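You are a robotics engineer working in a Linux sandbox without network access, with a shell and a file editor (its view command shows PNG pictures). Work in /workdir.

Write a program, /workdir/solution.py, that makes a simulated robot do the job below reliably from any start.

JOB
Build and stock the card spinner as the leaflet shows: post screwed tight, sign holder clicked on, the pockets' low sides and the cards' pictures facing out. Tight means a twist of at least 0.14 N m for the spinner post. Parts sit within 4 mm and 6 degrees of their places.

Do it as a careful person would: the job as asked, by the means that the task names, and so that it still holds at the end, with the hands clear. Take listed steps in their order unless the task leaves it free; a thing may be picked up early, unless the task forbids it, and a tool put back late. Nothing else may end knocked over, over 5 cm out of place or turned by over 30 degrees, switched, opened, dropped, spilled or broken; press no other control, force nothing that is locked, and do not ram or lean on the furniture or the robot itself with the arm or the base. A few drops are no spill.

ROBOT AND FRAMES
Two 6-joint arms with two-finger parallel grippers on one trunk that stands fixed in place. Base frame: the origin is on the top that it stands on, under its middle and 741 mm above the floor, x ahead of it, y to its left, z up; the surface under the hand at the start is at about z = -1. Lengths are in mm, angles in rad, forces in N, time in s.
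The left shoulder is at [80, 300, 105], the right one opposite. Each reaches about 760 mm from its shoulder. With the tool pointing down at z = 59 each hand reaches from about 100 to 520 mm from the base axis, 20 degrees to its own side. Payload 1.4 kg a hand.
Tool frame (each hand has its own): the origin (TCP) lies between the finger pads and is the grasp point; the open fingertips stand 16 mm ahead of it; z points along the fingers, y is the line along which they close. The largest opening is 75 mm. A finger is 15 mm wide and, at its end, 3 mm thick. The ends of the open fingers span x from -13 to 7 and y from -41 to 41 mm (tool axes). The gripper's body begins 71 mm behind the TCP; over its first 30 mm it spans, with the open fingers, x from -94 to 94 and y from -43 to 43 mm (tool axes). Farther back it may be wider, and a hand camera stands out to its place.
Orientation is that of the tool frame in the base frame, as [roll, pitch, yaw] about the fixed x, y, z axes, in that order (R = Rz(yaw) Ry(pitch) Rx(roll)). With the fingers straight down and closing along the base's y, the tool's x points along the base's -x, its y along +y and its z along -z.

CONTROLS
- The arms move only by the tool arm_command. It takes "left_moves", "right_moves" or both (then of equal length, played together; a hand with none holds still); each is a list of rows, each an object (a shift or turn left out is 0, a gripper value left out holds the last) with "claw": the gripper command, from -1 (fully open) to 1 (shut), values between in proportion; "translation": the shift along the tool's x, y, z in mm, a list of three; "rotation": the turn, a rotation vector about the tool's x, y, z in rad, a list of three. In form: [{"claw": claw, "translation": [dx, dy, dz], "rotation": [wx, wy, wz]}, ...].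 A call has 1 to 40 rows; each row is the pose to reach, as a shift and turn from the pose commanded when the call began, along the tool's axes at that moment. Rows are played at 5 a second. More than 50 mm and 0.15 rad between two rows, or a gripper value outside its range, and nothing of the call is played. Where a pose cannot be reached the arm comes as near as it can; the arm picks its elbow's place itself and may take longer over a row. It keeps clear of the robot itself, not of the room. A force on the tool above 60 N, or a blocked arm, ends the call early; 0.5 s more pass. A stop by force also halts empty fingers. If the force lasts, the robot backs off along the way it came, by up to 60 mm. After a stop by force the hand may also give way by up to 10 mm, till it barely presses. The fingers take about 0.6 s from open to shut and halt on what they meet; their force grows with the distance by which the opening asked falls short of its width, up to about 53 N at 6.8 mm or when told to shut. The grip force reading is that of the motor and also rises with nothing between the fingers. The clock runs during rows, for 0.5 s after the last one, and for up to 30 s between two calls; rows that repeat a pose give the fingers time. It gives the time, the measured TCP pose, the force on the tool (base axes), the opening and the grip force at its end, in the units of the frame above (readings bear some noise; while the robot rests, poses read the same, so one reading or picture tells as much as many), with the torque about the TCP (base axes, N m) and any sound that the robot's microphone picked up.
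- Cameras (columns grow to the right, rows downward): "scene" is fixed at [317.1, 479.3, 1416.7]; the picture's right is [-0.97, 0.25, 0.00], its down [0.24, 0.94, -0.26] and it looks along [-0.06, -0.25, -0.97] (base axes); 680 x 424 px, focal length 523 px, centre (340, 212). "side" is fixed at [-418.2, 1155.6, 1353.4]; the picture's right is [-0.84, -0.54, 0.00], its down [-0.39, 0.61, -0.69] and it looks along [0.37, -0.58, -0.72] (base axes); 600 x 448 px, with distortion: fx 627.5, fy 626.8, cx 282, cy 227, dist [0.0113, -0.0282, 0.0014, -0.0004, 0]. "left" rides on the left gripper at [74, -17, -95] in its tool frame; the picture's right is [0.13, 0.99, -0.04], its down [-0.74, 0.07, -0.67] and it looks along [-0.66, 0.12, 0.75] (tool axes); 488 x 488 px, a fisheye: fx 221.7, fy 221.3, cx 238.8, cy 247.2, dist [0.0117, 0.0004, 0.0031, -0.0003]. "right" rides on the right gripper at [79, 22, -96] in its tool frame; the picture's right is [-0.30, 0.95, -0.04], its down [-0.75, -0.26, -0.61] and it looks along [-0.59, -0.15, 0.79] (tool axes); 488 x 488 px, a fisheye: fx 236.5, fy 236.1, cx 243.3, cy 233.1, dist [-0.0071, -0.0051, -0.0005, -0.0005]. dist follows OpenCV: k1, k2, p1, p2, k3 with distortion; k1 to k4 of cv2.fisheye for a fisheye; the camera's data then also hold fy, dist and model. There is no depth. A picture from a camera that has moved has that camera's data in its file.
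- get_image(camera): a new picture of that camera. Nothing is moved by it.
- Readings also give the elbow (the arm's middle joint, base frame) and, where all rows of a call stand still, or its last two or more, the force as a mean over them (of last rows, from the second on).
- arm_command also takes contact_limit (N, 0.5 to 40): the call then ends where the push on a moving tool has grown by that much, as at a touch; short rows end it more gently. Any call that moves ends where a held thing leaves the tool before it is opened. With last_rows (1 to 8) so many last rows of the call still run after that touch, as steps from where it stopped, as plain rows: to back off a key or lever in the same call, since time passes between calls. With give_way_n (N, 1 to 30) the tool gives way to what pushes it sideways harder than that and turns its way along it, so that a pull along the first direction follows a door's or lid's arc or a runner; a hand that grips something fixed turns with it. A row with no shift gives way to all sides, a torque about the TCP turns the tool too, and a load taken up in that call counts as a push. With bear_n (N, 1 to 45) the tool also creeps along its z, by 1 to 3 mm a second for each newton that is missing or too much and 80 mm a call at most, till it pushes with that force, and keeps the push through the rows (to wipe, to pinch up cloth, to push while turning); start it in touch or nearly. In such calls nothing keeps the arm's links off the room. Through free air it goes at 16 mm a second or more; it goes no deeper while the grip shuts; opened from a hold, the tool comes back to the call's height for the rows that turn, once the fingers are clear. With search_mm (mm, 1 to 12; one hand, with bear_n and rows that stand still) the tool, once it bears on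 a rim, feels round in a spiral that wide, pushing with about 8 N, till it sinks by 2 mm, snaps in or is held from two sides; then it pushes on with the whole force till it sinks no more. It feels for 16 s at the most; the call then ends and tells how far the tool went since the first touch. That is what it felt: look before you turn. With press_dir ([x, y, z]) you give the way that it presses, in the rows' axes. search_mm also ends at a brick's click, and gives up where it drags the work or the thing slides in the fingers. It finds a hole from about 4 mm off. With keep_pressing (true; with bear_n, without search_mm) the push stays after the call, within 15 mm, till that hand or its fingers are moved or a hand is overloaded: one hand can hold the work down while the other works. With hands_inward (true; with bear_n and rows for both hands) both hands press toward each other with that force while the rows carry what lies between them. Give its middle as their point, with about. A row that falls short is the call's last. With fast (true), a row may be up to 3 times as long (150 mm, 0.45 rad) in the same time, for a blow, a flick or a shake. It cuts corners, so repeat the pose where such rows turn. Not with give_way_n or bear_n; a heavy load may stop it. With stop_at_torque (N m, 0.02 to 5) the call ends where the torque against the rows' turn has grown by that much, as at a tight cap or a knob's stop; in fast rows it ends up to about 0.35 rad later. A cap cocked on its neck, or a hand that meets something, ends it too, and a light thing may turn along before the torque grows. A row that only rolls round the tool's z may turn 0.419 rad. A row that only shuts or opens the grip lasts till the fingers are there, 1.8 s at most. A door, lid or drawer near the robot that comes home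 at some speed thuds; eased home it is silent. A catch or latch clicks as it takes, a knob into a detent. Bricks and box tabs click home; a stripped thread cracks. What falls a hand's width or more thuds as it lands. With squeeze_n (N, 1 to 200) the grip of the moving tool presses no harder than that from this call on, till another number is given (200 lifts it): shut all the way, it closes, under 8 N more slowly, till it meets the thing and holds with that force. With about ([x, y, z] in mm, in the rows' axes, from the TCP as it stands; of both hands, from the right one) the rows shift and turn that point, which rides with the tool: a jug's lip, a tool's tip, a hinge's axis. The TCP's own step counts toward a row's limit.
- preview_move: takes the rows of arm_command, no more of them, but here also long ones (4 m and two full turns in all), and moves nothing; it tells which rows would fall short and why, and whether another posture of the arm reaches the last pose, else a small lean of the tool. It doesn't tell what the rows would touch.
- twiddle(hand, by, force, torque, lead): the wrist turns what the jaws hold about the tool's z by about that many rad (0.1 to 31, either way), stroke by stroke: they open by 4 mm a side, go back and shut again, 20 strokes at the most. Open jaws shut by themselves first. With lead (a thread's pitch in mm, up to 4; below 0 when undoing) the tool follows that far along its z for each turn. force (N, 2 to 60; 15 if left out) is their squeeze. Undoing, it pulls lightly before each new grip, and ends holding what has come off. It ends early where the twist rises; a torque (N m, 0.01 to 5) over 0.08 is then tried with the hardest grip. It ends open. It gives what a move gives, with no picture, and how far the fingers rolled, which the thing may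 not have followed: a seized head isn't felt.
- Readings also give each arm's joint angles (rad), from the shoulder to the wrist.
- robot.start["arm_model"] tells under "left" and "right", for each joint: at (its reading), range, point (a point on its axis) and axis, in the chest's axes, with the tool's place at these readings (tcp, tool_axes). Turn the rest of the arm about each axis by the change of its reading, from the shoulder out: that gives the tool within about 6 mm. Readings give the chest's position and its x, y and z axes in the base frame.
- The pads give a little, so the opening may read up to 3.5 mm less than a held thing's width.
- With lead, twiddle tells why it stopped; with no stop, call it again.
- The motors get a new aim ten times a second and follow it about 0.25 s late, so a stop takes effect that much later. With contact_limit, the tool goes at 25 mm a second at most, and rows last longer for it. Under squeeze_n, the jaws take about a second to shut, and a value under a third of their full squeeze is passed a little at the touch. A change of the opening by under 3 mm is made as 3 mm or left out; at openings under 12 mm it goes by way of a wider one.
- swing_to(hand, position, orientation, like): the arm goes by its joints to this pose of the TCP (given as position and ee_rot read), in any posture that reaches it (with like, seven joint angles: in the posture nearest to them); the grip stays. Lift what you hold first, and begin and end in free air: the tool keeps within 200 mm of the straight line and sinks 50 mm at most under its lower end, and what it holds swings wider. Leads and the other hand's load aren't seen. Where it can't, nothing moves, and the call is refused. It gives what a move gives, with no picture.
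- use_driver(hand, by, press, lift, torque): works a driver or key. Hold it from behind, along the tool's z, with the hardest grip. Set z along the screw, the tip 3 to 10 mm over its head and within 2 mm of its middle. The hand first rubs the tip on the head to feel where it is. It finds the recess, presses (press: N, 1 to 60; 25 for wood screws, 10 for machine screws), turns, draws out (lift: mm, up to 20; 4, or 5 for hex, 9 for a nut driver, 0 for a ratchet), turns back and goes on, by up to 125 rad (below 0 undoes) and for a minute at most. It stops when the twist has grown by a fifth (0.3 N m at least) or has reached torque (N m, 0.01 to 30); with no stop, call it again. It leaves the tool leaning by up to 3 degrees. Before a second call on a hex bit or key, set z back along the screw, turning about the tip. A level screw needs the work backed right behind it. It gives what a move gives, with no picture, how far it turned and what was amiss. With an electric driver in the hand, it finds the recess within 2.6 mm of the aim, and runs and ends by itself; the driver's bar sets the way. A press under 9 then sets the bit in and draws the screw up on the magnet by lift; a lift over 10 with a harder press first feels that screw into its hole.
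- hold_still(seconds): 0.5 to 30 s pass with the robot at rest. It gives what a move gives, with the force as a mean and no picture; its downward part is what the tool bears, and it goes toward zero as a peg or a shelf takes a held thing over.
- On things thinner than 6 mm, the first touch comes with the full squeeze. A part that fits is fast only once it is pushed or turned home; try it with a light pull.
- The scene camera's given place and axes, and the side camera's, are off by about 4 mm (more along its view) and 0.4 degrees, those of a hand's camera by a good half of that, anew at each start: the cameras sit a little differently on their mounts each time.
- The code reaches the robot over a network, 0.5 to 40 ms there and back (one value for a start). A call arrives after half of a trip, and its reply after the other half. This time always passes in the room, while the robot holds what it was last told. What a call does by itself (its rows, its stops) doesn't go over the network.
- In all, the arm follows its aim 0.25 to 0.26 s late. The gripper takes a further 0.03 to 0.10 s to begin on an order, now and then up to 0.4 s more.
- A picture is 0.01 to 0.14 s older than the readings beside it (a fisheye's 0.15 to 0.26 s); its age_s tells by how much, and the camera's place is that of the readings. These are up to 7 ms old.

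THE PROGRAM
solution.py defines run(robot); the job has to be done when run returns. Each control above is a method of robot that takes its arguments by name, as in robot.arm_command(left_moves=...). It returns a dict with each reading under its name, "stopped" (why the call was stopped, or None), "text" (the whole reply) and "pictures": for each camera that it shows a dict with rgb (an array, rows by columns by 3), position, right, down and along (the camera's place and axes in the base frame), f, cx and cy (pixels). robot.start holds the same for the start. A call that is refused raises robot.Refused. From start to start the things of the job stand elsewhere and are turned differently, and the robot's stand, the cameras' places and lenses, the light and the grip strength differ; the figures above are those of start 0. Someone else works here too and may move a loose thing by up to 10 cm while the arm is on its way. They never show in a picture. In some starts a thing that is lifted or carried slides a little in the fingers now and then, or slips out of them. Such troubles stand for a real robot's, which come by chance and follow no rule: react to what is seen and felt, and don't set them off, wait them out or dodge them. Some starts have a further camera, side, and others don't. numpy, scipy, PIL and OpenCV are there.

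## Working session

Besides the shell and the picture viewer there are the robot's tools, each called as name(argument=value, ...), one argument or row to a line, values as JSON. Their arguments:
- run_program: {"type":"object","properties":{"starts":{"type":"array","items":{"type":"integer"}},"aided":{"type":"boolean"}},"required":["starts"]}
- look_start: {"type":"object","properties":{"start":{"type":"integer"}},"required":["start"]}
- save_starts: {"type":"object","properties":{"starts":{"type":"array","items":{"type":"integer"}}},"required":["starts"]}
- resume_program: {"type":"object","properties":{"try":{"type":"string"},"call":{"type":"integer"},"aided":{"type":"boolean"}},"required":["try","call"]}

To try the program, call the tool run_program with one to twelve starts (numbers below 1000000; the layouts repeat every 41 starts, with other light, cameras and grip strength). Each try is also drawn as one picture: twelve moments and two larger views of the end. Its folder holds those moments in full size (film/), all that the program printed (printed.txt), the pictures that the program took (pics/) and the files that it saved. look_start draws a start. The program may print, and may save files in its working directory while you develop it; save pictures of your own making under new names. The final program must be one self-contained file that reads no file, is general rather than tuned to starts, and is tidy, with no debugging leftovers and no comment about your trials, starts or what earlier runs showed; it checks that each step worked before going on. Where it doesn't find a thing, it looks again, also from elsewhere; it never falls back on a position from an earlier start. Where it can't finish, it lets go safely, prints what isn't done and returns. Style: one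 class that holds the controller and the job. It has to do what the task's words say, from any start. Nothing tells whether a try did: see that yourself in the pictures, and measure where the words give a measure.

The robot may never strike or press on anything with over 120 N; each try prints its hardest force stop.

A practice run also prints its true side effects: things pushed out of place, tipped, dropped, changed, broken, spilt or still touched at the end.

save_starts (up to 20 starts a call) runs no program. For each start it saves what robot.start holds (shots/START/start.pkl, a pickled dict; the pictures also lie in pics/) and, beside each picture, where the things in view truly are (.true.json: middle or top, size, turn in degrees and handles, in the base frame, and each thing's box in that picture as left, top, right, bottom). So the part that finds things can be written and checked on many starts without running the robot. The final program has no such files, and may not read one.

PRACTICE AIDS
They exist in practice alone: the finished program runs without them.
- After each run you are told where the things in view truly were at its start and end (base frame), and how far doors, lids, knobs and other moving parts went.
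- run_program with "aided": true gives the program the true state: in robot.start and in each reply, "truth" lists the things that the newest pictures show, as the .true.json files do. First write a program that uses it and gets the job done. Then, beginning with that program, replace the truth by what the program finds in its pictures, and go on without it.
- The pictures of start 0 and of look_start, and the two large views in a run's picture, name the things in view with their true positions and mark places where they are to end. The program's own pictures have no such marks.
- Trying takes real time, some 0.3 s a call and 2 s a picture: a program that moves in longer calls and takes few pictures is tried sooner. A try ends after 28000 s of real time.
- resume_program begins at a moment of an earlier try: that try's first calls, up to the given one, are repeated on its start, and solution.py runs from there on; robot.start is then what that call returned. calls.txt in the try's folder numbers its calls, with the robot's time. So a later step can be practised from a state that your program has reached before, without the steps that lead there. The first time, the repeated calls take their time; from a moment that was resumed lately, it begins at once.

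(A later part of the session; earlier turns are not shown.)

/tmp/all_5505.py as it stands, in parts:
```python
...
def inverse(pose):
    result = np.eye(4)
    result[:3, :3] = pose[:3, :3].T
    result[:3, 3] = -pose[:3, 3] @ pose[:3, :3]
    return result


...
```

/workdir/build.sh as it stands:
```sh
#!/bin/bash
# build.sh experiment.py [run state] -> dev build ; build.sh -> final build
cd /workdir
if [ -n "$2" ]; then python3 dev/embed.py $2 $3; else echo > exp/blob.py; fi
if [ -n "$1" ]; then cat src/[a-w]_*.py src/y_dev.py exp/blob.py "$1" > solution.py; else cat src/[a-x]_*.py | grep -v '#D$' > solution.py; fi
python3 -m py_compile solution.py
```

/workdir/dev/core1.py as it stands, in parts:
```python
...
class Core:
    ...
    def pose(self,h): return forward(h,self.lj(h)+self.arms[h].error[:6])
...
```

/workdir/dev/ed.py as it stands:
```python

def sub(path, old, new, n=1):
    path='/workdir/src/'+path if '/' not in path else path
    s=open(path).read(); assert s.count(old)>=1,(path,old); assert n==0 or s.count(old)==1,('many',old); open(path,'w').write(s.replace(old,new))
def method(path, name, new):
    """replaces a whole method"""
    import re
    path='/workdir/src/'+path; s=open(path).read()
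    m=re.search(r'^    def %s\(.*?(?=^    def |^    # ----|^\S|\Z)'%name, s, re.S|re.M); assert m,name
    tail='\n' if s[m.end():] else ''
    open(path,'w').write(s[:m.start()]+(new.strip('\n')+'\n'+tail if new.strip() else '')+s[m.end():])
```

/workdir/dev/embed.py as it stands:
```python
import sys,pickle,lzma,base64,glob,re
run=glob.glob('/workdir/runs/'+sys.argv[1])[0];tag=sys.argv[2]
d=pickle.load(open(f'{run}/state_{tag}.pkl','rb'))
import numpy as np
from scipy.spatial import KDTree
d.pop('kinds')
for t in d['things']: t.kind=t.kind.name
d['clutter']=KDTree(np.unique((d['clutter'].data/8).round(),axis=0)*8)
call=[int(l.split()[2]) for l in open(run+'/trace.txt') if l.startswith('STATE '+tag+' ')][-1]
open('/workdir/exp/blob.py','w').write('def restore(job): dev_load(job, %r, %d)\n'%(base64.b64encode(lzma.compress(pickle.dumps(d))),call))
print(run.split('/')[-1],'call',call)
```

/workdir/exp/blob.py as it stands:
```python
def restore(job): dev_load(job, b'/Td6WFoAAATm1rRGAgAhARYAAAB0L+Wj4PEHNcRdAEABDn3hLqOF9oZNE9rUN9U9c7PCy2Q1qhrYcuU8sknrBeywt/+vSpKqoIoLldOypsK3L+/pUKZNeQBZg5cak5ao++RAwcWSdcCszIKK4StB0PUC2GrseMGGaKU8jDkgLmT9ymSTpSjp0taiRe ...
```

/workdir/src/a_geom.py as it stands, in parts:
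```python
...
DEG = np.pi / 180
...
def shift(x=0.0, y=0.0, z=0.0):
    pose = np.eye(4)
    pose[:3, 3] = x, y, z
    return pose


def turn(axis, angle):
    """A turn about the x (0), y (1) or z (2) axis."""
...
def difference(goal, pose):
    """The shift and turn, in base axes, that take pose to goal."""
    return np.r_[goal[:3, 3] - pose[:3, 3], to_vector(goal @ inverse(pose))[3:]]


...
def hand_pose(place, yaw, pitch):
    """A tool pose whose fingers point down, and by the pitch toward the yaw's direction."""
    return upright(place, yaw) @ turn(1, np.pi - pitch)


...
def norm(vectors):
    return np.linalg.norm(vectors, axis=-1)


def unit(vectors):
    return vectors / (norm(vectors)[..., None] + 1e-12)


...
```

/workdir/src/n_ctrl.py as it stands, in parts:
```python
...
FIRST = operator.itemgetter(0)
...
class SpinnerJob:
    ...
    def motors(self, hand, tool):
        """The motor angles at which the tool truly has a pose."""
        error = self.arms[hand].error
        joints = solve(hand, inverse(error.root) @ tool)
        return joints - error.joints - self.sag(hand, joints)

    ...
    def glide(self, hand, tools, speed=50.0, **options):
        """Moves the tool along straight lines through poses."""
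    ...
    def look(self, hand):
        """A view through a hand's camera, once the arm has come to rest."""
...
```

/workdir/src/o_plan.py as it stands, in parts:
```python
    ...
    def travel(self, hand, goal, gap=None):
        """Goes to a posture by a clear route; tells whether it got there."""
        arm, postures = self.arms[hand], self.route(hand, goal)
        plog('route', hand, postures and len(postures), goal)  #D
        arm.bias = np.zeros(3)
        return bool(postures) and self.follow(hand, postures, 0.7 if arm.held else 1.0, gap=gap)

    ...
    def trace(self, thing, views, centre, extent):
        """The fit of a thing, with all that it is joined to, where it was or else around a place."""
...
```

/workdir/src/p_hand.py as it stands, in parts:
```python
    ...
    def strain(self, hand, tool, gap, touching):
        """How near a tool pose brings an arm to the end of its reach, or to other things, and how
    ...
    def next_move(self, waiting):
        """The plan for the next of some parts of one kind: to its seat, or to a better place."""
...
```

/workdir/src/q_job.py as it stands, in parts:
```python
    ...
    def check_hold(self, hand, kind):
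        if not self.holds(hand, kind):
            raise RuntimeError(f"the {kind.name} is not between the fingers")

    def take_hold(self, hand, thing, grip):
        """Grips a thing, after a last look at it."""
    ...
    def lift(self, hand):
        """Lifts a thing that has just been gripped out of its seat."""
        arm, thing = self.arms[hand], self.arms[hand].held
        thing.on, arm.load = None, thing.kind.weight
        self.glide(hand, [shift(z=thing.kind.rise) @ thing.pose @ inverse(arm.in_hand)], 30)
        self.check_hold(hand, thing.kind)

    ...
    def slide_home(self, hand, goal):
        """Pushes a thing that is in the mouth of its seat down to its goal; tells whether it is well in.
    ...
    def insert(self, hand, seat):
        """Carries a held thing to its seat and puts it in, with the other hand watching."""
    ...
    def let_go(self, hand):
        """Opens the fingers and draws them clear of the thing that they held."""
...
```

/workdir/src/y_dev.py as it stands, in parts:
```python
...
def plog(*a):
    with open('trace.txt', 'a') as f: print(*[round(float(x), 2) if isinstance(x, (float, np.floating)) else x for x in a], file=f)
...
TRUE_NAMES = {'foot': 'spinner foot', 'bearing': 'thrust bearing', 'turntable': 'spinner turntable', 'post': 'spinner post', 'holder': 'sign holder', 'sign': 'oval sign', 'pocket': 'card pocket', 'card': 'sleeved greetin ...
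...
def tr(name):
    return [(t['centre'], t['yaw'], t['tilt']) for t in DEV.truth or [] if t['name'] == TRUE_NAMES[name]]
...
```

```bash
cd /workdir && ls runs | tail -3 && grep -c "Glare hides" src/c_fit.py && cat > exp/e20.py <<'E'
TRUE_NAMES['board'] = 'turntable board'
def experiment(job):
    restore(job); self = job
    move = self.next_move([self.turntable])
    print(move.hand, move.cost, move.grip[2, 2])
    self.take_hold(move.hand, self.turntable, move.grip)
    c = self.turntable.pose[:3, 3]
    arm = self.arms['left']; arm.held = None
    way = unit((self.holder.pose[:3, 3] - c) * [1, 1, 0])
    options = []
    for r in (18, 28, 40):
        for a in (-20, -10, 0, 10, 20):
            place = c + turn(2, a * DEG)[:3, :3] @ way * (100.4 * self.size + r)
            place[2] = self.board.pose[2, 3]
            tools = [hand_pose(place, yaw * DEG, pitch * DEG) @ shift(z=-16) for yaw in range(0, 360, 15) for pitch in (-30, -15, 0, 15, 30, 45)]
            options += [(self.strain('right', shift(z=15) @ t, 0, [self.turntable]) + 1 + t[2, 2] + r / 30, t, r, a) for t in tools]
    cost, tool, r, a = min(options, key=FIRST)
    print('pin', cost, r, a, tool[:3].round(2))
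    assert cost < np.inf and self.travel('right', self.motors('right', shift(z=30) @ tool), 0)
    self.glide('right', [shift(z=3) @ tool])
    self.glide('right', [tool], press=25)
    print('F', self.reply['right_force'], self.tool('right')[:3, 3], tool[:3, 3])
    arm.held = self.turntable; arm.load = self.turntable.kind.weight
    start = self.turntable.pose @ inverse(arm.in_hand)
    for z, f in ((5, 3), (10, 3), (15, 3), (25, 3), (25, 6), (25, 9), (25, 12), (25, 15)):
        self.glide('left', [shift(z=z) @ start], 30, press=-f)
        self.robot.get_image(camera='left')
        print(z, f, (difference(self.tool('left'), start) * [1, 1, 1, 57, 57, 57]).round(), np.round(self.reply['left_force']), tr('turntable'), tr('board'))
    self.look('right')
E
./build.sh exp/e20.py 053_start363 bearing1
```

```text
053_start366
054_start363
055_start363
1
053_start363 call 174
```

resume_program(
  try="053_start363",
  call=174,
  aided=true,
)

```text
start 363: the program ran to its end; ended at 339 s after 32 calls; force stops 1, the hardest at 60 N; side effects: sp board is still touched; picture: runs/056_start363/film.png
truly, at the start (base frame, mm): thrust bearing middle [219.0, 42.0, 12.0], turned 157.0 degrees; spinner turntable middle [297.0, 250.0, 25.0], turned -126.0 degrees; oval sign middle [369.0, 104.0, 37.0], turned -69.0 degrees; card pocket middle [308.0, -298.0, 40.0], turned 103.0 degrees; sleeved greeting middle [329.0, -403.0, 71.0], turned -77.0 degrees; card pocket middle [351.0, -288.0, 40.0], turned 103.0 degrees; sleeved greeting middle [372.0, -393.0, 71.0], turned -77.0 degrees; card pocket middle [394.0, -278.0, 40.0], turned 103.0 degrees; sleeved greeting middle [415.0, -383.0, 71.0], turned -77.0 degrees; card pocket middle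 [437.0, -267.0, 40.0], turned 103.0 degrees; sleeved greeting middle [461.0, -372.0, 71.0], turned -77.0 degrees; card pocket middle [480.0, -257.0, 40.0], turned 103.0 degrees; sleeved greeting middle [501.0, -363.0, 71.0], turned -77.0 degrees; spinner post middle [319.0, 78.0, 63.0], turned -40.0 degrees; sign holder middle [269.0, 60.0, 21.0], turned -4.0 degrees; turntable board middle [258.0, 162.0, 10.0], turned -70.0 degrees
truly, at the end (base frame, mm): thrust bearing middle [411.0, -49.0, 23.0], turned 132.0 degrees; spinner turntable middle [271.0, 255.0, 26.0], turned -108.0 degrees; oval sign middle [384.0, 138.0, 38.0], turned -50.0 degrees; card pocket middle [308.0, -298.0, 40.0], turned 103.0 degrees; sleeved greeting middle [329.0, -403.0, 71.0], turned -77.0 degrees; card pocket middle [351.0, -288.0, 40.0], turned 103.0 degrees; sleeved greeting middle [372.0, -393.0, 71.0], turned -77.0 degrees; card pocket middle [394.0, -278.0, 40.0], turned 103.0 degrees; sleeved greeting middle [415.0, -383.0, 71.0], turned -77.0 degrees; card pocket middle [437.0, -267.0, 40.0], turned 103.0 degrees; sleeved greeting middle [461.0, -372.0, 71.0], turned -77.0 degrees; card pocket middle [480.0, -257.0, 40.0], turned 103.0 degrees; sleeved greeting middle [501.0, -363.0, 71.0], turned -77.0 degrees; spinner post middle [343.0, 96.0, 63.0], turned -22.0 degrees; sign holder middle [300.0, 64.0, 21.0], turned 10.0 degrees; turntable board middle [260.0, 159.0, 10.0], turned -53.0 degrees
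left 0.9674330669850788 -0.7660444431189779
pin 2.038181046547085 40 -20 [[ -0.18  -0.97   0.18 224.93]
 [ -0.68   0.26   0.68 121.09]
 [ -0.71   0.    -0.71  15.42]]
F [-1.8, -5.4, 32.6] [224.29 110.52   6.82] [224.93 121.09  15.42]
5 3 [-6.  3. -2.  1.  2. -1.] [-4.  8.  2.] [([275.0, 254.0, 26.0], -109.0, 1)] [([262.0, 159.0, 10.0], -54.0, 0)]
10 3 [-10.   3.  -1.   1.   3.  -0.] [  3.   8. -12.] [([270.0, 255.0, 26.0], -108.0, 1)] [([259.0, 159.0, 10.0], -53.0, 0)]
15 3 [-12.   3.  -1.   1.   3.   0.] [  3.  -0. -11.] [([268.0, 255.0, 26.0], -108.0, 1)] [([258.0, 159.0, 10.0], -52.0, 0)]
25 3 [-14.   5.   3.   1.   4.   1.] [  5.   8. -14.] [([265.0, 256.0, 26.0], -107.0, 2)] [([257.0, 160.0, 10.0], -51.0, 0)]
25 6 [-14.   4.   4.   1.   4.   1.] [  2.   2. -16.] [([265.0, 257.0, 26.0], -107.0, 1)] [([257.0, 161.0, 10.0], -51.0, 0)]
25 9 [-12.   4.   7.   1.   4.   1.] [  4.   8. -18.] [([266.0, 257.0, 26.0], -107.0, 1)] [([257.0, 160.0, 10.0], -51.0, 0)]
25 12 [-10.   4.  10.   1.   3.   1.] [  1.   5. -18.] [([268.0, 256.0, 26.0], -107.0, 1)] [([258.0, 160.0, 10.0], -52.0, 0)]
25 15 [-9.  3. 13.  1.  2.  0.] [ -1.   4. -16.] [([270.0, 256.0, 26.0], -108.0, 1)] [([259.0, 160.0, 10.0], -52.0, 0)]
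```

```bash
cd /workdir && python3 - <<'E'
import glob,re,numpy as np
R=[]
for f in sorted(glob.glob('runs/0[45]*/trace.txt')):
    name=None
    for l in open(f):
        if l.startswith('MOVE'): name=l.split()[1]; pitch=l.split()[7]
        m=re.search(r'(glide<lift|move_fingers<take_hold) .*lag \[(.*?)\]',l)
        if m:
            lag=np.array(m[2].split(),float)
            if m[1][0]=='m': lag0=lag
            else: R.append((np.linalg.norm(lag),name,pitch,lag,lag0,f[5:17]))
R.sort(key=lambda r:-r[0]); print(len(R))
for r in R[:16]: print('%.1f'%r[0],*r[1:])
E
```

```text
715
16.2 turntable 40 [ -8.8   7.7 -11.2] [-4.9  3.3  1.9] 053_start363
13.8 turntable -24 [ -4.4   0.9 -13. ] [1.  1.1 3.1] 050_start337
13.0 turntable 40 [-8.4  2.5 -9.6] [ 0.4 -0.6  1.9] 052_start357
11.6 post 40 [ -1.4  -3.  -11.1] [ 0.9 -0.5  2.1] 052_start347
11.4 post 40 [ -1.6  -2.9 -10.9] [-0.3  0.7  1. ] 052_start353
11.2 post 40 [ -1.7  -4.  -10.3] [ 1.3 -0.9  2.2] 050_start338
10.7 post 48 [ -2.2  -2.4 -10.2] [0.3 0.2 2.9] 053_start350
9.5 post 40 [-1.6 -2.7 -9. ] [-0.1 -0.7  0.7] 053_start365
9.4 post 40 [-1.9 -2.5 -8.9] [0.1 1.1 2.3] 043_start210
9.3 post 32 [-5.3 -1.7 -7.5] [ 1.3 -1.3  0.7] 050_start287
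9.1 turntable 40 [-5.   0.8 -7.6] [ 0.6 -0.1  0.8] 052_start353
9.0 post 40 [-0.2 -2.1 -8.8] [ 0.2 -1.2 -0.6] 041_start210
9.0 post 32 [-5.1 -0.8 -7.4] [-0.2 -0.   1.2] 050_start335
9.0 turntable 40 [-4.4  2.7 -7.4] [ 1.5 -1.5  2.5] 053_start365
9.0 post 40 [-1.5 -1.3 -8.8] [-0.2  0.8  2.5] 043_start274
8.9 post 32 [-5.3 -0.8 -7.1] [ 1.3 -0.3  1.2] 049_start287
```

```bash
cd /workdir && python3 - <<'E'
import sys,re; sys.path.insert(0,'/workdir/dev')
from ed import *
method('q_job.py','lift','''    def lift(self, hand):
        """Lifts a thing that has just been gripped out of its seat. Where it binds, the soft arm lags
        and is aimed farther; a thing that is stuck fast is put back."""
        arm, thing = self.arms[hand], self.arms[hand].held
        arm.load, free = thing.kind.weight, shift(z=thing.kind.rise) @ thing.pose
        while norm(arm.bias) < 25:
            self.glide(hand, [free @ inverse(arm.in_hand)], 30)
            miss = difference(free, self.tool(hand) @ arm.in_hand)[:3]
            plog('LIFT', thing.kind.name, miss.round(1), arm.bias.round(1))  #D
            if miss[2] < 6:
                thing.on = None
                return self.check_hold(hand, thing.kind)
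            arm.bias = arm.bias + miss * [0.6, 0.6, 1]
        self.slide_home(hand, thing.pose)
        self.let_go(hand)
        raise RuntimeError(f"the {thing.kind.name} does not come free")
''')
E
cat > exp/e21.py <<'E'
TRUE_NAMES['board'] = 'turntable board'
def experiment(job):
    restore(job); self = job
    part = self.post if self.turntable.home else self.turntable
    move = self.next_move([part])
    self.take_hold(move.hand, part, move.grip)
    self.lift(move.hand)
    arm = self.arms[move.hand]
    for z in (0, 15, 30):
        free = shift(z=part.kind.rise + z) @ part.pose
        self.glide(move.hand, [free @ inverse(arm.in_hand)], 30)
        self.robot.get_image(camera=move.hand)
        print(z, (difference(free, self.tool(move.hand) @ arm.in_hand) * [1, 1, 1, 57, 57, 57]).round(1), arm.bias.round(), self.reply[move.hand + '_force'], self.reply[move.hand + '_torque'], tr(part.kind.name), tr('board'))
E
./build.sh exp/e21.py 053_start363 bearing1
```

```text
053_start363 call 174
```

resume_program(
  try="053_start363",
  call=174,
  aided=true,
)

```text
start 363: the program ran to its end; ended at 358 s after 40 calls; force stops 0; side effects: none; picture: runs/057_start363/film.png
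truly, at the start (base frame, mm): thrust bearing middle [219.0, 42.0, 12.0], turned 157.0 degrees; spinner turntable middle [297.0, 250.0, 25.0], turned -126.0 degrees; oval sign middle [369.0, 104.0, 37.0], turned -69.0 degrees; card pocket middle [308.0, -298.0, 40.0], turned 103.0 degrees; sleeved greeting middle [329.0, -403.0, 71.0], turned -77.0 degrees; card pocket middle [351.0, -288.0, 40.0], turned 103.0 degrees; sleeved greeting middle [372.0, -393.0, 71.0], turned -77.0 degrees; card pocket middle [394.0, -278.0, 40.0], turned 103.0 degrees; sleeved greeting middle [415.0, -383.0, 71.0], turned -77.0 degrees; card pocket middle [437.0, -267.0, 40.0], turned 103.0 degrees; sleeved greeting middle [461.0, -372.0, 71.0], turned -77.0 degrees; card pocket middle [480.0, -257.0, 40.0], turned 103.0 degrees; sleeved greeting middle [501.0, -363.0, 71.0], turned -77.0 degrees; spinner post middle [319.0, 78.0, 63.0], turned -40.0 degrees; sign holder middle [269.0, 60.0, 21.0], turned -4.0 degrees; turntable board middle [258.0, 162.0, 10.0], turned -70.0 degrees
truly, at the end (base frame, mm): thrust bearing middle [411.0, -49.0, 23.0], turned 132.0 degrees; spinner turntable middle [286.0, 246.0, 26.0], turned -113.0 degrees; oval sign middle [388.0, 119.0, 38.0], turned -58.0 degrees; card pocket middle [308.0, -298.0, 40.0], turned 103.0 degrees; sleeved greeting middle [329.0, -403.0, 71.0], turned -77.0 degrees; card pocket middle [351.0, -288.0, 40.0], turned 103.0 degrees; sleeved greeting middle [372.0, -393.0, 71.0], turned -77.0 degrees; card pocket middle [394.0, -278.0, 40.0], turned 103.0 degrees; sleeved greeting middle [415.0, -383.0, 71.0], turned -77.0 degrees; card pocket middle [437.0, -267.0, 40.0], turned 103.0 degrees; sleeved greeting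 middle [461.0, -372.0, 71.0], turned -77.0 degrees; card pocket middle [480.0, -257.0, 40.0], turned 103.0 degrees; sleeved greeting middle [501.0, -363.0, 71.0], turned -77.0 degrees; spinner post middle [345.0, 81.0, 63.0], turned -27.0 degrees; sign holder middle [300.0, 54.0, 21.0], turned 7.0 degrees; turntable board middle [267.0, 151.0, 10.0], turned -57.0 degrees
RuntimeError: the turntable does not come free
```

```bash
cd /workdir && grep -h LIFT runs/057_*/trace.txt; ./build.sh exp/e21.py 052_start357 bearing1
```

```text
LIFT turntable [11.  -6.5 14.5] [ 0.3 -2.9 -3.4]
LIFT turntable [13.5 -7.4  6.2] [ 6.8 -6.8 11.1]
052_start357 call 180
```

resume_program(
  try="052_start357",
  call=180,
  aided=true,
)

```text
start 357: the program ran to its end; ended at 336 s after 16 calls; force stops 0; side effects: sp table is still touched; picture: runs/058_start357/film.png
truly, at the start (base frame, mm): thrust bearing middle [230.0, 64.0, 4.0], turned -148.0 degrees; spinner turntable middle [272.0, 207.0, 17.0], turned 125.0 degrees; oval sign middle [392.0, 101.0, 29.0], turned 101.0 degrees; card pocket middle [311.0, -291.0, 31.0], turned 103.0 degrees; sleeved greeting middle [331.0, -391.0, 61.0], turned -77.0 degrees; card pocket middle [352.0, -281.0, 31.0], turned 105.0 degrees; sleeved greeting middle [372.0, -381.0, 61.0], turned -77.0 degrees; card pocket middle [393.0, -271.0, 31.0], turned -76.0 degrees; sleeved greeting middle [413.0, -372.0, 61.0], turned -77.0 degrees; card pocket middle [434.0, -262.0, 31.0], turned 103.0 degrees; sleeved greeting middle [454.0, -362.0, 61.0], turned -77.0 degrees; card pocket middle [475.0, -252.0, 31.0], turned 103.0 degrees; sleeved greeting middle [495.0, -352.0, 61.0], turned -77.0 degrees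; spinner post middle [349.0, 86.0, 53.0], turned 117.0 degrees; sign holder middle [279.0, 76.0, 13.0], turned 51.0 degrees; turntable board middle [280.0, 174.0, 2.0], turned -76.0 degrees
truly, at the end (base frame, mm): thrust bearing middle [411.0, -80.0, 15.0], turned -164.0 degrees; spinner turntable middle [272.0, 207.0, 72.0], turned 124.0 degrees; oval sign middle [390.0, 104.0, 29.0], turned 102.0 degrees; card pocket middle [311.0, -291.0, 31.0], turned 103.0 degrees; sleeved greeting middle [331.0, -391.0, 61.0], turned -77.0 degrees; card pocket middle [352.0, -281.0, 31.0], turned 105.0 degrees; sleeved greeting middle [372.0, -381.0, 61.0], turned -77.0 degrees; card pocket middle [393.0, -271.0, 31.0], turned -76.0 degrees; sleeved greeting middle [413.0, -372.0, 61.0], turned -77.0 degrees; card pocket middle [434.0, -262.0, 31.0], turned 103.0 degrees; sleeved greeting middle [454.0, -362.0, 61.0], turned -77.0 degrees; card pocket middle [475.0, -252.0, 31.0], turned 103.0 degrees; sleeved greeting middle [495.0, -352.0, 61.0], turned -77.0 degrees; spinner post middle [346.0, 88.0, 53.0], turned 117.0 degrees; sign holder middle [278.0, 77.0, 13.0], turned 51.0 degrees; turntable board middle [277.0, 176.0, 2.0], turned -76.0 degrees
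0 [ 2.5 -0.4 -1.3 -0.5 -2.   0.4] [ 6. -2. 10.] [0.3, -0.4, -6.6] [-0.02, -0.01, 0.04] [([271.0, 208.0, 43.0], 124.0, 2)] [([277.0, 176.0, 2.0], -76.0, 0)]
15 [ 2.7 -0.5  0.2 -0.7 -2.4  0.4] [ 6. -2. 10.] [0.0, 0.6, -8.6] [-0.11, -0.05, 0.05] [([271.0, 208.0, 56.0], 124.0, 3)] [([277.0, 176.0, 2.0], -76.0, 0)]
30 [ 1.9  0.3  0.1 -0.6 -2.4  0.2] [ 6. -2. 10.] [0.1, -0.1, -5.3] [-0.04, -0.01, 0.0] [([272.0, 207.0, 72.0], 124.0, 2)] [([277.0, 176.0, 2.0], -76.0, 0)]
```

```bash
cd /workdir && grep -h LIFT runs/058_*/trace.txt; ./build.sh exp/e21.py 050_start337 bearing1
```

```text
LIFT turntable [ 9.7 -4.2 11.8] [-0.1  0.4 -2. ]
LIFT turntable [ 2.5 -0.3 -1.3] [ 5.7 -2.2  9.7]
050_start337 call 189
```

```bash
cd /workdir && ls runs/053_start360 | grep -v state_; cat dev/done.py | head -20; cat exp/e10.py; ./build.sh exp/e10.py
```

```text
calls.txt
film
film.png
log.pkl
pics
printed.txt
solution.py
trace.txt
import sys,re,glob,numpy as np
np.set_printoptions(precision=2,suppress=True,linewidth=200)
L=[l for r in sys.argv[1:] for f in glob.glob('/workdir/runs/%s*/trace.txt'%r) for l in open(f) if l.startswith('DONE')]
for k in 'bearing turntable post pocket card holder sign'.split():
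    R=np.array([[float(x) for x in l.split()[2:5]]+[float(x) for x in re.search(r'\[(.*?)\]',l).group(1).split()] for l in L if l.split()[1]==k])
    if len(R): print(k,len(R),'share',np.sort(R[:,0])[:5],np.median(R[:,0]),'dev p90/max',*np.percentile(abs(R[:,3:]),[90,100],axis=0).round(1))
def experiment(job):
    job.survey(); dev_world(job); dev_state(job, 'survey'); job.build()
```

run_program(
  starts=[412,415,438,446,437,450,411,426,430,440],
  aided=true,
)

```text
start 412: the program ran to its end; ended at 2044 s after 1185 calls; force stops 0; side effects: none; picture: runs/059_start412/film.png
truly, at the start (base frame, mm): thrust bearing middle [219.0, 287.0, 7.0], turned 98.0 degrees; spinner turntable middle [300.0, 433.0, 21.0], turned 79.0 degrees; oval sign middle [385.0, 313.0, 34.0], turned 88.0 degrees; card pocket middle [236.0, -52.0, 36.0], turned 91.0 degrees; sleeved greeting middle [235.0, -166.0, 70.0], turned -89.0 degrees; card pocket middle [283.0, -51.0, 36.0], turned 91.0 degrees; sleeved greeting middle [282.0, -166.0, 70.0], turned -89.0 degrees; card pocket middle [330.0, -51.0, 36.0], turned 91.0 degrees; sleeved greeting middle [329.0, -165.0, 70.0], turned -89.0 degrees; card pocket middle [377.0, -50.0, 36.0], turned 91.0 degrees; sleeved greeting middle [376.0, -164.0, 70.0], turned -89.0 degrees; card pocket middle [424.0, -49.0, 36.0], turned 91.0 degrees; sleeved greeting middle [423.0, -164.0, 70.0], turned -89.0 degrees; spinner post middle [350.0, 285.0, 61.0], turned 111.0 degrees; sign holder middle [271.0, 309.0, 17.0], turned -148.0 degrees; turntable board middle [300.0, 396.0, 5.0], turned -89.0 degrees
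truly, at the end (base frame, mm): thrust bearing middle [404.0, 122.0, 19.0], turned -2.0 degrees; spinner turntable middle [404.0, 123.0, 43.0], turned -30.0 degrees; oval sign middle [404.0, 123.0, 221.0], turned -31.0 degrees; card pocket middle [395.0, 202.0, 65.0], turned -174.0 degrees; sleeved greeting middle [480.0, 156.0, 103.0], turned 114.0 degrees; card pocket middle [477.0, 156.0, 65.0], turned 114.0 degrees; sleeved greeting middle [394.0, 200.0, 103.0], turned -174.0 degrees; card pocket middle [329.0, 139.0, 66.0], turned -102.0 degrees; sleeved greeting middle [457.0, 63.0, 103.0], turned 42.0 degrees; card pocket middle [365.0, 54.0, 65.0], turned -30.0 degrees; sleeved greeting middle [366.0, 53.0, 103.0], turned -29.0 degrees; card pocket middle [458.0, 64.0, 65.0], turned 42.0 degrees; sleeved greeting middle [332.0, 137.0, 103.0], turned -101.0 degrees; spinner post middle [404.0, 123.0, 126.0], turned -114.0 degrees; sign holder middle [404.0, 123.0, 191.0], turned 137.0 degrees; tea towel middle [297.0, -459.0, 14.0], its own corners [[301.0, -587.0, -7.0], [350.0, -447.0, -5.0], [269.0, -367.0, -7.0], [203.0, -529.0, -7.0]], 22% lying open
The spinner is built and stocked.

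start 415: the program ran to its end; ended at 1976 s after 1113 calls; force stops 0; side effects: none; picture: runs/059_start415/film.png
truly, at the start (base frame, mm): thrust bearing middle [248.0, 112.0, 14.0], turned -98.0 degrees; spinner turntable middle [368.0, 229.0, 29.0], turned 157.0 degrees; oval sign middle [422.0, 53.0, 42.0], turned 160.0 degrees; card pocket middle [196.0, -231.0, 44.0], turned 79.0 degrees; sleeved greeting middle [171.0, -344.0, 78.0], turned -101.0 degrees; card pocket middle [243.0, -240.0, 44.0], turned 79.0 degrees; sleeved greeting middle [218.0, -353.0, 78.0], turned -101.0 degrees; card pocket middle [289.0, -249.0, 44.0], turned 79.0 degrees; sleeved greeting middle [272.0, -364.0, 78.0], turned -101.0 degrees; card pocket middle [336.0, -258.0, 44.0], turned 79.0 degrees; sleeved greeting middle [311.0, -371.0, 78.0], turned -101.0 degrees; card pocket middle [382.0, -267.0, 44.0], turned 79.0 degrees; sleeved greeting middle [358.0, -379.0, 78.0], turned -101.0 degrees; spinner post middle [347.0, 69.0, 69.0], turned -133.0 degrees; sign holder middle [303.0, 96.0, 24.0], turned -153.0 degrees; tea towel middle [175.0, -643.0, 21.0], its own corners [[153.0, -769.0, 1.0], [229.0, -642.0, 2.0], [166.0, -548.0, 1.0], [69.0, -693.0, 1.0]], 22% lying open
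truly, at the end (base frame, mm): thrust bearing middle [380.0, -97.0, 26.0], turned -68.0 degrees; spinner turntable middle [381.0, -97.0, 51.0], turned 150.0 degrees; oval sign middle [381.0, -97.0, 230.0], turned -150.0 degrees; card pocket middle [459.0, -114.0, 73.0], turned 77.0 degrees; sleeved greeting middle [390.0, -175.0, 112.0], turned 6.0 degrees; card pocket middle [389.0, -176.0, 73.0], turned 6.0 degrees; sleeved greeting middle [308.0, -130.0, 112.0], turned -65.0 degrees; card pocket middle [327.0, -38.0, 73.0], turned -138.0 degrees; sleeved greeting middle [420.0, -27.0, 112.0], turned 151.0 degrees; card pocket middle [420.0, -28.0, 73.0], turned 151.0 degrees; sleeved greeting middle [458.0, -115.0, 112.0], turned 76.0 degrees; card pocket middle [308.0, -130.0, 73.0], turned -65.0 degrees; sleeved greeting middle [329.0, -38.0, 112.0], turned -138.0 degrees; spinner post middle [380.0, -97.0, 134.0], turned -12.0 degrees; sign holder middle [380.0, -97.0, 199.0], turned 177.0 degrees; pocket rack middle [280.0, -304.0, 15.0], turned -101.0 degrees
The spinner is built and stocked.

start 438: the program ran to its end; ended at 2289 s after 1266 calls; force stops 0; side effects: none; picture: runs/059_start438/film.png
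truly, at the start (base frame, mm): thrust bearing middle [201.0, 104.0, 7.0], turned -26.0 degrees; spinner turntable middle [265.0, 249.0, 21.0], turned -64.0 degrees; oval sign middle [370.0, 114.0, 33.0], turned 41.0 degrees; card pocket middle [292.0, -272.0, 35.0], turned 102.0 degrees; sleeved greeting middle [312.0, -379.0, 67.0], turned -78.0 degrees; card pocket middle [335.0, -263.0, 35.0], turned 102.0 degrees; sleeved greeting middle [355.0, -370.0, 67.0], turned -78.0 degrees; card pocket middle [379.0, -253.0, 35.0], turned 102.0 degrees; sleeved greeting middle [399.0, -360.0, 67.0], turned -78.0 degrees; card pocket middle [423.0, -243.0, 35.0], turned 103.0 degrees; sleeved greeting middle [443.0, -350.0, 67.0], turned -78.0 degrees; card pocket middle [467.0, -233.0, 35.0], turned -77.0 degrees; sleeved greeting middle [487.0, -341.0, 67.0], turned -78.0 degrees; spinner post middle [317.0, 97.0, 58.0], turned 93.0 degrees; sign holder middle [267.0, 96.0, 16.0], turned 37.0 degrees; turntable board middle [269.0, 214.0, 5.0], turned -84.0 degrees
truly, at the end (base frame, mm): thrust bearing middle [379.0, -39.0, 18.0], turned -55.0 degrees; spinner turntable middle [379.0, -39.0, 41.0], turned -72.0 degrees; oval sign middle [379.0, -39.0, 211.0], turned -45.0 degrees; card pocket middle [334.0, 22.0, 62.0], turned -144.0 degrees; sleeved greeting middle [334.0, 23.0, 99.0], turned -144.0 degrees; card pocket middle [380.0, -115.0, 62.0], turned 1.0 degrees; sleeved greeting middle [307.0, -62.0, 99.0], turned -72.0 degrees; card pocket middle [308.0, -63.0, 62.0], turned -72.0 degrees; sleeved greeting middle [422.0, 23.0, 99.0], turned 145.0 degrees; card pocket middle [423.0, 23.0, 62.0], turned 145.0 degrees; sleeved greeting middle [451.0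, -60.0, 99.0], turned 72.0 degrees; card pocket middle [451.0, -62.0, 62.0], turned 72.0 degrees; sleeved greeting middle [379.0, -116.0, 99.0], turned 1.0 degrees; spinner post middle [380.0, -39.0, 120.0], turned 16.0 degrees; sign holder middle [380.0, -39.0, 182.0], turned 22.0 degrees; yellow t-shirt middle [185.0, 509.0, 22.0], its own corners (two of the hem, then the upper outer ends) [[194.0, 560.0, -5.0], [203.0, 495.0, -6.0], [223.0, 430.0, -6.0], [134.0, 564.0, -6.0]], the middle of its top edge [182.0, 452.0, 15.0], 20% lying open
Looking again: the bearing is not between the fingers.
Looking again: the holder is not home yet.
The spinner is built and stocked.

start 446: the program ran to its end; ended at 1985 s after 1161 calls; force stops 0; side effects: none; picture: runs/059_start446/film.png
truly, at the start (base frame, mm): thrust bearing middle [78.0, 480.0, 5.0], turned -148.0 degrees; spinner turntable middle [104.0, 634.0, 19.0], turned -108.0 degrees; oval sign middle [225.0, 562.0, 31.0], turned 101.0 degrees; card pocket middle [161.0, 150.0, 33.0], turned 103.0 degrees; sleeved greeting middle [183.0, 45.0, 64.0], turned -77.0 degrees; card pocket middle [204.0, 161.0, 33.0], turned 103.0 degrees; sleeved greeting middle [226.0, 56.0, 64.0], turned -77.0 degrees; card pocket middle [247.0, 171.0, 33.0], turned 103.0 degrees; sleeved greeting middle [269.0, 66.0, 64.0], turned -77.0 degrees; card pocket middle [290.0, 181.0, 33.0], turned 103.0 degrees; sleeved greeting middle [312.0, 76.0, 64.0], turned -77.0 degrees; card pocket middle [333.0, 191.0, 33.0], turned 103.0 degrees; sleeved greeting middle [355.0, 87.0, 64.0], turned -77.0 degrees; spinner post middle [175.0, 534.0, 56.0], turned 71.0 degrees; sign holder middle [128.0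, 499.0, 14.0], turned 157.0 degrees; card spinner leaflet middle [492.0, 322.0, 124.0], turned -80.0 degrees
truly, at the end (base frame, mm): thrust bearing middle [238.0, 325.0, 16.0], turned -137.0 degrees; spinner turntable middle [238.0, 326.0, 39.0], turned 74.0 degrees; oval sign middle [238.0, 325.0, 206.0], turned 15.0 degrees; card pocket middle [241.0, 251.0, 60.0], turned 3.0 degrees; sleeved greeting middle [167.0, 298.0, 95.0], turned -69.0 degrees; card pocket middle [279.0, 387.0, 60.0], turned 146.0 degrees; sleeved greeting middle [192.0, 382.0, 96.0], turned -140.0 degrees; card pocket middle [192.0, 384.0, 60.0], turned -141.0 degrees; sleeved greeting middle [278.0, 388.0, 95.0], turned 145.0 degrees; card pocket middle [169.0, 300.0, 60.0], turned -69.0 degrees; sleeved greeting middle [309.0, 304.0, 95.0], turned 75.0 degrees; card pocket middle [309.0, 305.0, 60.0], turned 75.0 degrees; sleeved greeting middle [241.0, 251.0, 95.0], turned 3.0 degrees; spinner post middle [238.0, 325.0, 116.0], turned 79.0 degrees; sign holder middle [238.0, 325.0, 177.0], turned 141.0 degrees; tea towel middle [310.0, -227.0, 13.0], its own corners [[344.0, -351.0, -8.0], [358.0, -203.0, -6.0], [261.0, -145.0, -8.0], [235.0, -318.0, -8.0]], 22% lying open
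The spinner is built and stocked.

start 437: the program ran to its end; ended at 2126 s after 1229 calls; force stops 0; side effects: none; picture: runs/059_start437/film.png
truly, at the start (base frame, mm): thrust bearing middle [213.0, 217.0, 7.0], turned -59.0 degrees; spinner turntable middle [253.0, 356.0, 20.0], turned 66.0 degrees; oval sign middle [362.0, 247.0, 31.0], turned -55.0 degrees; card pocket middle [263.0, -176.0, 33.0], turned 103.0 degrees; sleeved greeting middle [282.0, -274.0, 62.0], turned -77.0 degrees; card pocket middle [302.0, -167.0, 33.0], turned 103.0 degrees; sleeved greeting middle [322.0, -264.0, 62.0], turned -77.0 degrees; card pocket middle [342.0, -157.0, 33.0], turned 103.0 degrees; sleeved greeting middle [362.0, -255.0, 62.0], turned -77.0 degrees; card pocket middle [382.0, -148.0, 33.0], turned 103.0 degrees; sleeved greeting middle [408.0, -244.0, 62.0], turned -77.0 degrees; card pocket middle [422.0, -138.0, 33.0], turned 103.0 degrees; sleeved greeting middle [442.0, -236.0, 62.0], turned -77.0 degrees; spinner post middle [328.0, 233.0, 54.0], turned -33.0 degrees; sign holder middle [274.0, 218.0, 16.0], turned -146.0 degrees; pocket rack middle [353.0, -204.0, 8.0], turned -77.0 degrees
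truly, at the end (base frame, mm): thrust bearing middle [364.0, 37.0, 18.0], turned -78.0 degrees; spinner turntable middle [364.0, 37.0, 39.0], turned 96.0 degrees; oval sign middle [364.0, 37.0, 194.0], turned -44.0 degrees; card pocket middle [379.0, 105.0, 58.0], turned 168.0 degrees; sleeved greeting middle [380.0, 107.0, 91.0], turned 168.0 degrees; card pocket middle [313.0, -9.0, 58.0], turned -49.0 degrees; sleeved greeting middle [304.0, 72.0, 91.0], turned -121.0 degrees; card pocket middle [432.0, 44.0, 58.0], turned 95.0 degrees; sleeved greeting middle [432.0, 44.0, 91.0], turned 95.0 degrees; card pocket middle [304.0, 72.0, 58.0], turned -121.0 degrees; sleeved greeting middle [391.0, -26.0, 91.0], turned 24.0 degrees; card pocket middle [392.0, -26.0, 58.0], turned 23.0 degrees; sleeved greeting middle [313.0, -9.0, 91.0], turned -49.0 degrees; spinner post middle [364.0, 37.0, 111.0], turned 2.0 degrees; sign holder middle [364.0, 37.0, 167.0], turned -146.0 degrees; yellow t-shirt middle [166.0, 640.0, 24.0], its own corners (two of the hem, then the upper outer ends) [[176.0, 691.0, -4.0], [183.0, 626.0, -4.0], [202.0, 560.0, -4.0], [116.0, 697.0, -4.0]], the middle of its top edge [162.0, 584.0, 17.0], 20% lying open
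Looking again: the card is not home yet.
The spinner is built and stocked.

start 450: the program ran to its end; ended at 2576 s after 1604 calls; force stops 0; side effects: none; picture: runs/059_start450/film.png
truly, at the start (base frame, mm): thrust bearing middle [49.0, 505.0, 8.0], turned -131.0 degrees; spinner turntable middle [70.0, 656.0, 21.0], turned 165.0 degrees; oval sign middle [194.0, 572.0, 33.0], turned -59.0 degrees; card pocket middle [146.0, 147.0, 35.0], turned 106.0 degrees; sleeved greeting middle [178.0, 47.0, 66.0], turned -74.0 degrees; card pocket middle [188.0, 158.0, 35.0], turned 106.0 degrees; sleeved greeting middle [219.0, 59.0, 66.0], turned -74.0 degrees; card pocket middle [229.0, 170.0, 35.0], turned -73.0 degrees; sleeved greeting middle [261.0, 71.0, 66.0], turned -74.0 degrees; card pocket middle [270.0, 182.0, 35.0], turned 106.0 degrees; sleeved greeting middle [302.0, 82.0, 66.0], turned -74.0 degrees; card pocket middle [312.0, 194.0, 35.0], turned 106.0 degrees; sleeved greeting middle [343.0, 94.0, 66.0], turned -74.0 degrees; spinner post middle [123.0, 553.0, 57.0], turned 46.0 degrees; sign holder middle [97.0, 524.0, 17.0], turned 11.0 degrees; card spinner leaflet middle [446.0, 366.0, 128.0], turned -82.0 degrees
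truly, at the end (base frame, mm): thrust bearing middle [247.0, 396.0, 19.0], turned -53.0 degrees; spinner turntable middle [247.0, 396.0, 41.0], turned 126.0 degrees; oval sign middle [285.0, 424.0, 72.0], turned -150.0 degrees; card pocket middle [306.0, 353.0, 62.0], turned 53.0 degrees; sleeved greeting middle [308.0, 353.0, 96.0], turned 53.0 degrees; card pocket middle [224.0, 328.0, 62.0], turned -19.0 degrees; sleeved greeting middle [223.0, 325.0, 96.0], turned -19.0 degrees; card pocket middle [308.0, 440.0, 62.0], turned 126.0 degrees; sleeved greeting middle [172.0, 397.0, 96.0], turned -90.0 degrees; card pocket middle [226.0, 465.0, 62.0], turned -162.0 degrees; sleeved greeting middle [313.0, 445.0, 96.0], turned 126.0 degrees; card pocket middle [175.0, 397.0, 62.0], turned -90.0 degrees; sleeved greeting middle [226.0, 467.0, 96.0], turned -162.0 degrees; spinner post middle [247.0, 396.0, 117.0], turned 171.0 degrees; sign holder middle [247.0, 396.0, 176.0], turned -47.0 degrees; tea towel middle [295.0, -210.0, 16.0], its own corners [[330.0, -333.0, -4.0], [343.0, -185.0, -3.0], [245.0, -128.0, -4.0], [221.0, -301.0, -4.0]], 22% lying open
Looking again: the bearing is not between the fingers.
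Looking again: the sign does not go in.
Looking again: the sign is not in its seat.
Stopping: the sign is lost or has fallen over.
Not done: the sign in its holder.

start 411: the program ran to its end; ended at 2045 s after 1193 calls; force stops 0; side effects: none; picture: runs/059_start411/film.png
truly, at the start (base frame, mm): thrust bearing middle [271.0, 341.0, 10.0], turned 120.0 degrees; spinner turntable middle [371.0, 469.0, 24.0], turned -168.0 degrees; oval sign middle [445.0, 297.0, 37.0], turned -109.0 degrees; card pocket middle [237.0, -53.0, 39.0], turned 83.0 degrees; sleeved greeting middle [227.0, -164.0, 72.0], turned -97.0 degrees; card pocket middle [283.0, -58.0, 39.0], turned 83.0 degrees; sleeved greeting middle [272.0, -169.0, 72.0], turned -97.0 degrees; card pocket middle [328.0, -64.0, 39.0], turned 83.0 degrees; sleeved greeting middle [318.0, -175.0, 72.0], turned -97.0 degrees; card pocket middle [373.0, -70.0, 39.0], turned 83.0 degrees; sleeved greeting middle [363.0, -181.0, 72.0], turned -97.0 degrees; card pocket middle [419.0, -76.0, 39.0], turned 83.0 degrees; sleeved greeting middle [408.0, -186.0, 72.0], turned -97.0 degrees; spinner post middle [392.0, 304.0, 63.0], turned 133.0 degrees; sign holder middle [511.0, 289.0, 10.0], turned 81.0 degrees; turntable board middle [366.0, 433.0, 8.0], turned -98.0 degrees
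truly, at the end (base frame, mm): thrust bearing middle [420.0, 136.0, 22.0], turned 120.0 degrees; spinner turntable middle [420.0, 136.0, 45.0], turned 146.0 degrees; oval sign middle [420.0, 136.0, 219.0], turned -30.0 degrees; card pocket middle [372.0, 197.0, 67.0], turned -141.0 degrees; sleeved greeting middle [464.0, 202.0, 104.0], turned 146.0 degrees; card pocket middle [463.0, 200.0, 67.0], turned 146.0 degrees; sleeved greeting middle [371.0, 196.0, 104.0], turned -140.0 degrees; card pocket middle [347.0, 110.0, 67.0], turned -70.0 degrees; sleeved greeting middle [348.0, 111.0, 104.0], turned -70.0 degrees; card pocket middle [422.0, 59.0, 67.0], turned 2.0 degrees; sleeved greeting middle [421.0, 58.0, 104.0], turned 2.0 degrees; card pocket middle [494.0, 115.0, 67.0], turned 74.0 degrees; sleeved greeting middle [497.0, 116.0, 104.0], turned 74.0 degrees; spinner post middle [420.0, 136.0, 126.0], turned -95.0 degrees; sign holder middle [420.0, 136.0, 189.0], turned 67.0 degrees; tea towel middle [239.0, -449.0, 17.0], its own corners [[226.0, -576.0, -3.0], [293.0, -444.0, -2.0], [224.0, -355.0, -3.0], [137.0, -506.0, -3.0]], 22% lying open
The spinner is built and stocked.

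start 426: the program ran to its end; ended at 2039 s after 1153 calls; force stops 0; side effects: none; picture: runs/059_start426/film.png
truly, at the start (base frame, mm): thrust bearing middle [300.0, 458.0, 12.0], turned 159.0 degrees; spinner turntable middle [417.0, 569.0, 26.0], turned -175.0 degrees; oval sign middle [465.0, 403.0, 39.0], turned -80.0 degrees; card pocket middle [266.0, 108.0, 41.0], turned 73.0 degrees; sleeved greeting middle [237.0, 1.0, 73.0], turned -107.0 degrees; card pocket middle [310.0, 95.0, 41.0], turned 73.0 degrees; sleeved greeting middle [281.0, -13.0, 73.0], turned -107.0 degrees; card pocket middle [354.0, 82.0, 41.0], turned 73.0 degrees; sleeved greeting middle [325.0, -26.0, 73.0], turned -107.0 degrees; card pocket middle [397.0, 68.0, 41.0], turned 73.0 degrees; sleeved greeting middle [369.0, -39.0, 73.0], turned -107.0 degrees; card pocket middle [441.0, 55.0, 41.0], turned -106.0 degrees; sleeved greeting middle [412.0, -52.0, 73.0], turned -107.0 degrees; spinner post middle [418.0, 437.0, 65.0], turned 147.0 degrees; sign holder middle [352.0, 443.0, 21.0], turned 1.0 degrees; tea towel middle [221.0, -293.0, 19.0], its own corners [[196.0, -419.0, -1.0], [275.0, -294.0, 0.0], [215.0, -198.0, -1.0], [114.0, -340.0, -1.0]], 22% lying open
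truly, at the end (base frame, mm): thrust bearing middle [429.0, 272.0, 24.0], turned 17.0 degrees; spinner turntable middle [429.0, 273.0, 47.0], turned -108.0 degrees; oval sign middle [430.0, 272.0, 220.0], turned 45.0 degrees; card pocket middle [384.0, 210.0, 69.0], turned -35.0 degrees; sleeved greeting middle [353.0, 296.0, 106.0], turned -108.0 degrees; card pocket middle [474.0, 210.0, 69.0], turned 37.0 degrees; sleeved greeting middle [430.0, 349.0, 106.0], turned -180.0 degrees; card pocket middle [356.0, 296.0, 69.0], turned -108.0 degrees; sleeved greeting middle [502.0, 296.0, 106.0], turned 109.0 degrees; card pocket middle [429.0, 349.0, 69.0], turned -180.0 degrees; sleeved greeting middle [474.0, 211.0, 106.0], turned 37.0 degrees; card pocket middle [502.0, 296.0, 69.0], turned 108.0 degrees; sleeved greeting middle [384.0, 209.0, 106.0], turned -35.0 degrees; spinner post middle [429.0, 272.0, 127.0], turned -16.0 degrees; sign holder middle [429.0, 272.0, 190.0], turned -29.0 degrees; tea towel middle [221.0, -293.0, 19.0], its own corners [[196.0, -419.0, -1.0], [275.0, -294.0, 0.0], [215.0, -198.0, -1.0], [114.0, -340.0, -1.0]], 22% lying open
The spinner is built and stocked.

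start 430: the program ran to its end; ended at 1987 s after 1197 calls; force stops 0; side effects: none; picture: runs/059_start430/film.png
truly, at the start (base frame, mm): thrust bearing middle [296.0, 277.0, 13.0], turned 18.0 degrees; spinner turntable middle [401.0, 390.0, 26.0], turned 95.0 degrees; oval sign middle [455.0, 249.0, 38.0], turned 77.0 degrees; card pocket middle [224.0, -51.0, 40.0], turned 79.0 degrees; sleeved greeting middle [201.0, -154.0, 71.0], turned -101.0 degrees; card pocket middle [267.0, -59.0, 40.0], turned 79.0 degrees; sleeved greeting middle [244.0, -162.0, 71.0], turned -101.0 degrees; card pocket middle [309.0, -67.0, 40.0], turned 79.0 degrees; sleeved greeting middle [287.0, -170.0, 71.0], turned -101.0 degrees; card pocket middle [352.0, -75.0, 40.0], turned 79.0 degrees; sleeved greeting middle [330.0, -178.0, 71.0], turned -101.0 degrees; card pocket middle [395.0, -83.0, 40.0], turned -102.0 degrees; sleeved greeting middle [372.0, -186.0, 71.0], turned -101.0 degrees; spinner post middle [396.0, 268.0, 63.0], turned -132.0 degrees; sign holder middle [347.0, 265.0, 22.0], turned 1.0 degrees; turntable board middle [393.0, 356.0, 11.0], turned -103.0 degrees
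truly, at the end (base frame, mm): thrust bearing middle [350.0, 83.0, 24.0], turned 62.0 degrees; spinner turntable middle [350.0, 83.0, 46.0], turned -40.0 degrees; oval sign middle [349.0, 84.0, 211.0], turned 150.0 degrees; card pocket middle [421.0, 102.0, 67.0], turned 105.0 degrees; sleeved greeting middle [424.0, 102.0, 102.0], turned 105.0 degrees; card pocket middle [389.0, 21.0, 67.0], turned 33.0 degrees; sleeved greeting middle [354.0, 156.0, 102.0], turned 178.0 degrees; card pocket middle [285.0, 109.0, 67.0], turned -112.0 degrees; sleeved greeting middle [390.0, 20.0, 102.0], turned 33.0 degrees; card pocket middle [303.0, 27.0, 67.0], turned -40.0 degrees; sleeved greeting middle [303.0, 25.0, 102.0], turned -40.0 degrees; card pocket middle [354.0, 156.0, 67.0], turned 178.0 degrees; sleeved greeting middle [288.0, 108.0, 102.0], turned -111.0 degrees; spinner post middle [349.0, 83.0, 123.0], turned 158.0 degrees; sign holder middle [349.0, 83.0, 183.0], turned -28.0 degrees; tea towel middle [201.0, -456.0, 21.0], its own corners [[184.0, -583.0, 0.0], [255.0, -453.0, 2.0], [188.0, -362.0, 0.0], [97.0, -511.0, 0.0]], 22% lying open
The spinner is built and stocked.

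start 440: the program ran to its end; ended at 2070 s after 1208 calls; force stops 0; side effects: none; picture: runs/059_start440/film.png
truly, at the start (base frame, mm): thrust bearing middle [234.0, 338.0, 5.0], turned -121.0 degrees; spinner turntable middle [416.0, 474.0, 18.0], turned -156.0 degrees; oval sign middle [376.0, 329.0, 30.0], turned -114.0 degrees; card pocket middle [220.0, -39.0, 32.0], turned 87.0 degrees; sleeved greeting middle [212.0, -143.0, 63.0], turned -93.0 degrees; card pocket middle [263.0, -41.0, 32.0], turned 87.0 degrees; sleeved greeting middle [255.0, -145.0, 63.0], turned -93.0 degrees; card pocket middle [306.0, -43.0, 32.0], turned 87.0 degrees; sleeved greeting middle [298.0, -147.0, 63.0], turned -93.0 degrees; card pocket middle [349.0, -45.0, 32.0], turned 87.0 degrees; sleeved greeting middle [341.0, -149.0, 63.0], turned -93.0 degrees; card pocket middle [392.0, -47.0, 32.0], turned 87.0 degrees; sleeved greeting middle [384.0, -152.0, 63.0], turned -93.0 degrees; spinner post middle [348.0, 342.0, 55.0], turned -139.0 degrees; sign holder middle [289.0, 319.0, 14.0], turned -20.0 degrees; spinner foot middle [353.0, 177.0, 32.0], turned -46.0 degrees
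truly, at the end (base frame, mm): thrust bearing middle [353.0, 177.0, 16.0], turned -1.0 degrees; spinner turntable middle [354.0, 177.0, 38.0], turned -177.0 degrees; oval sign middle [353.0, 178.0, 202.0], turned -30.0 degrees; card pocket middle [350.0, 250.0, 59.0], turned -177.0 degrees; sleeved greeting middle [422.0, 205.0, 94.0], turned 111.0 degrees; card pocket middle [283.0, 197.0, 59.0], turned -105.0 degrees; sleeved greeting middle [349.0, 250.0, 94.0], turned -177.0 degrees; card pocket middle [422.0, 203.0, 59.0], turned 111.0 degrees; sleeved greeting middle [399.0, 119.0, 94.0], turned 38.0 degrees; card pocket middle [314.0, 116.0, 59.0], turned -33.0 degrees; sleeved greeting middle [314.0, 116.0, 94.0], turned -33.0 degrees; card pocket middle [399.0, 121.0, 59.0], turned 38.0 degrees; sleeved greeting middle [282.0, 196.0, 94.0], turned -105.0 degrees; spinner post middle [353.0, 177.0, 114.0], turned -86.0 degrees; sign holder middle [353.0, 177.0, 174.0], turned 11.0 degrees; tea towel middle [235.0, -442.0, 13.0], its own corners [[229.0, -570.0, -7.0], [288.0, -434.0, -6.0], [214.0, -349.0, -7.0], [136.0, -505.0, -7.0]], 22% lying open
Looking again: the turntable is not between the fingers.
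The spinner is built and stocked.
```

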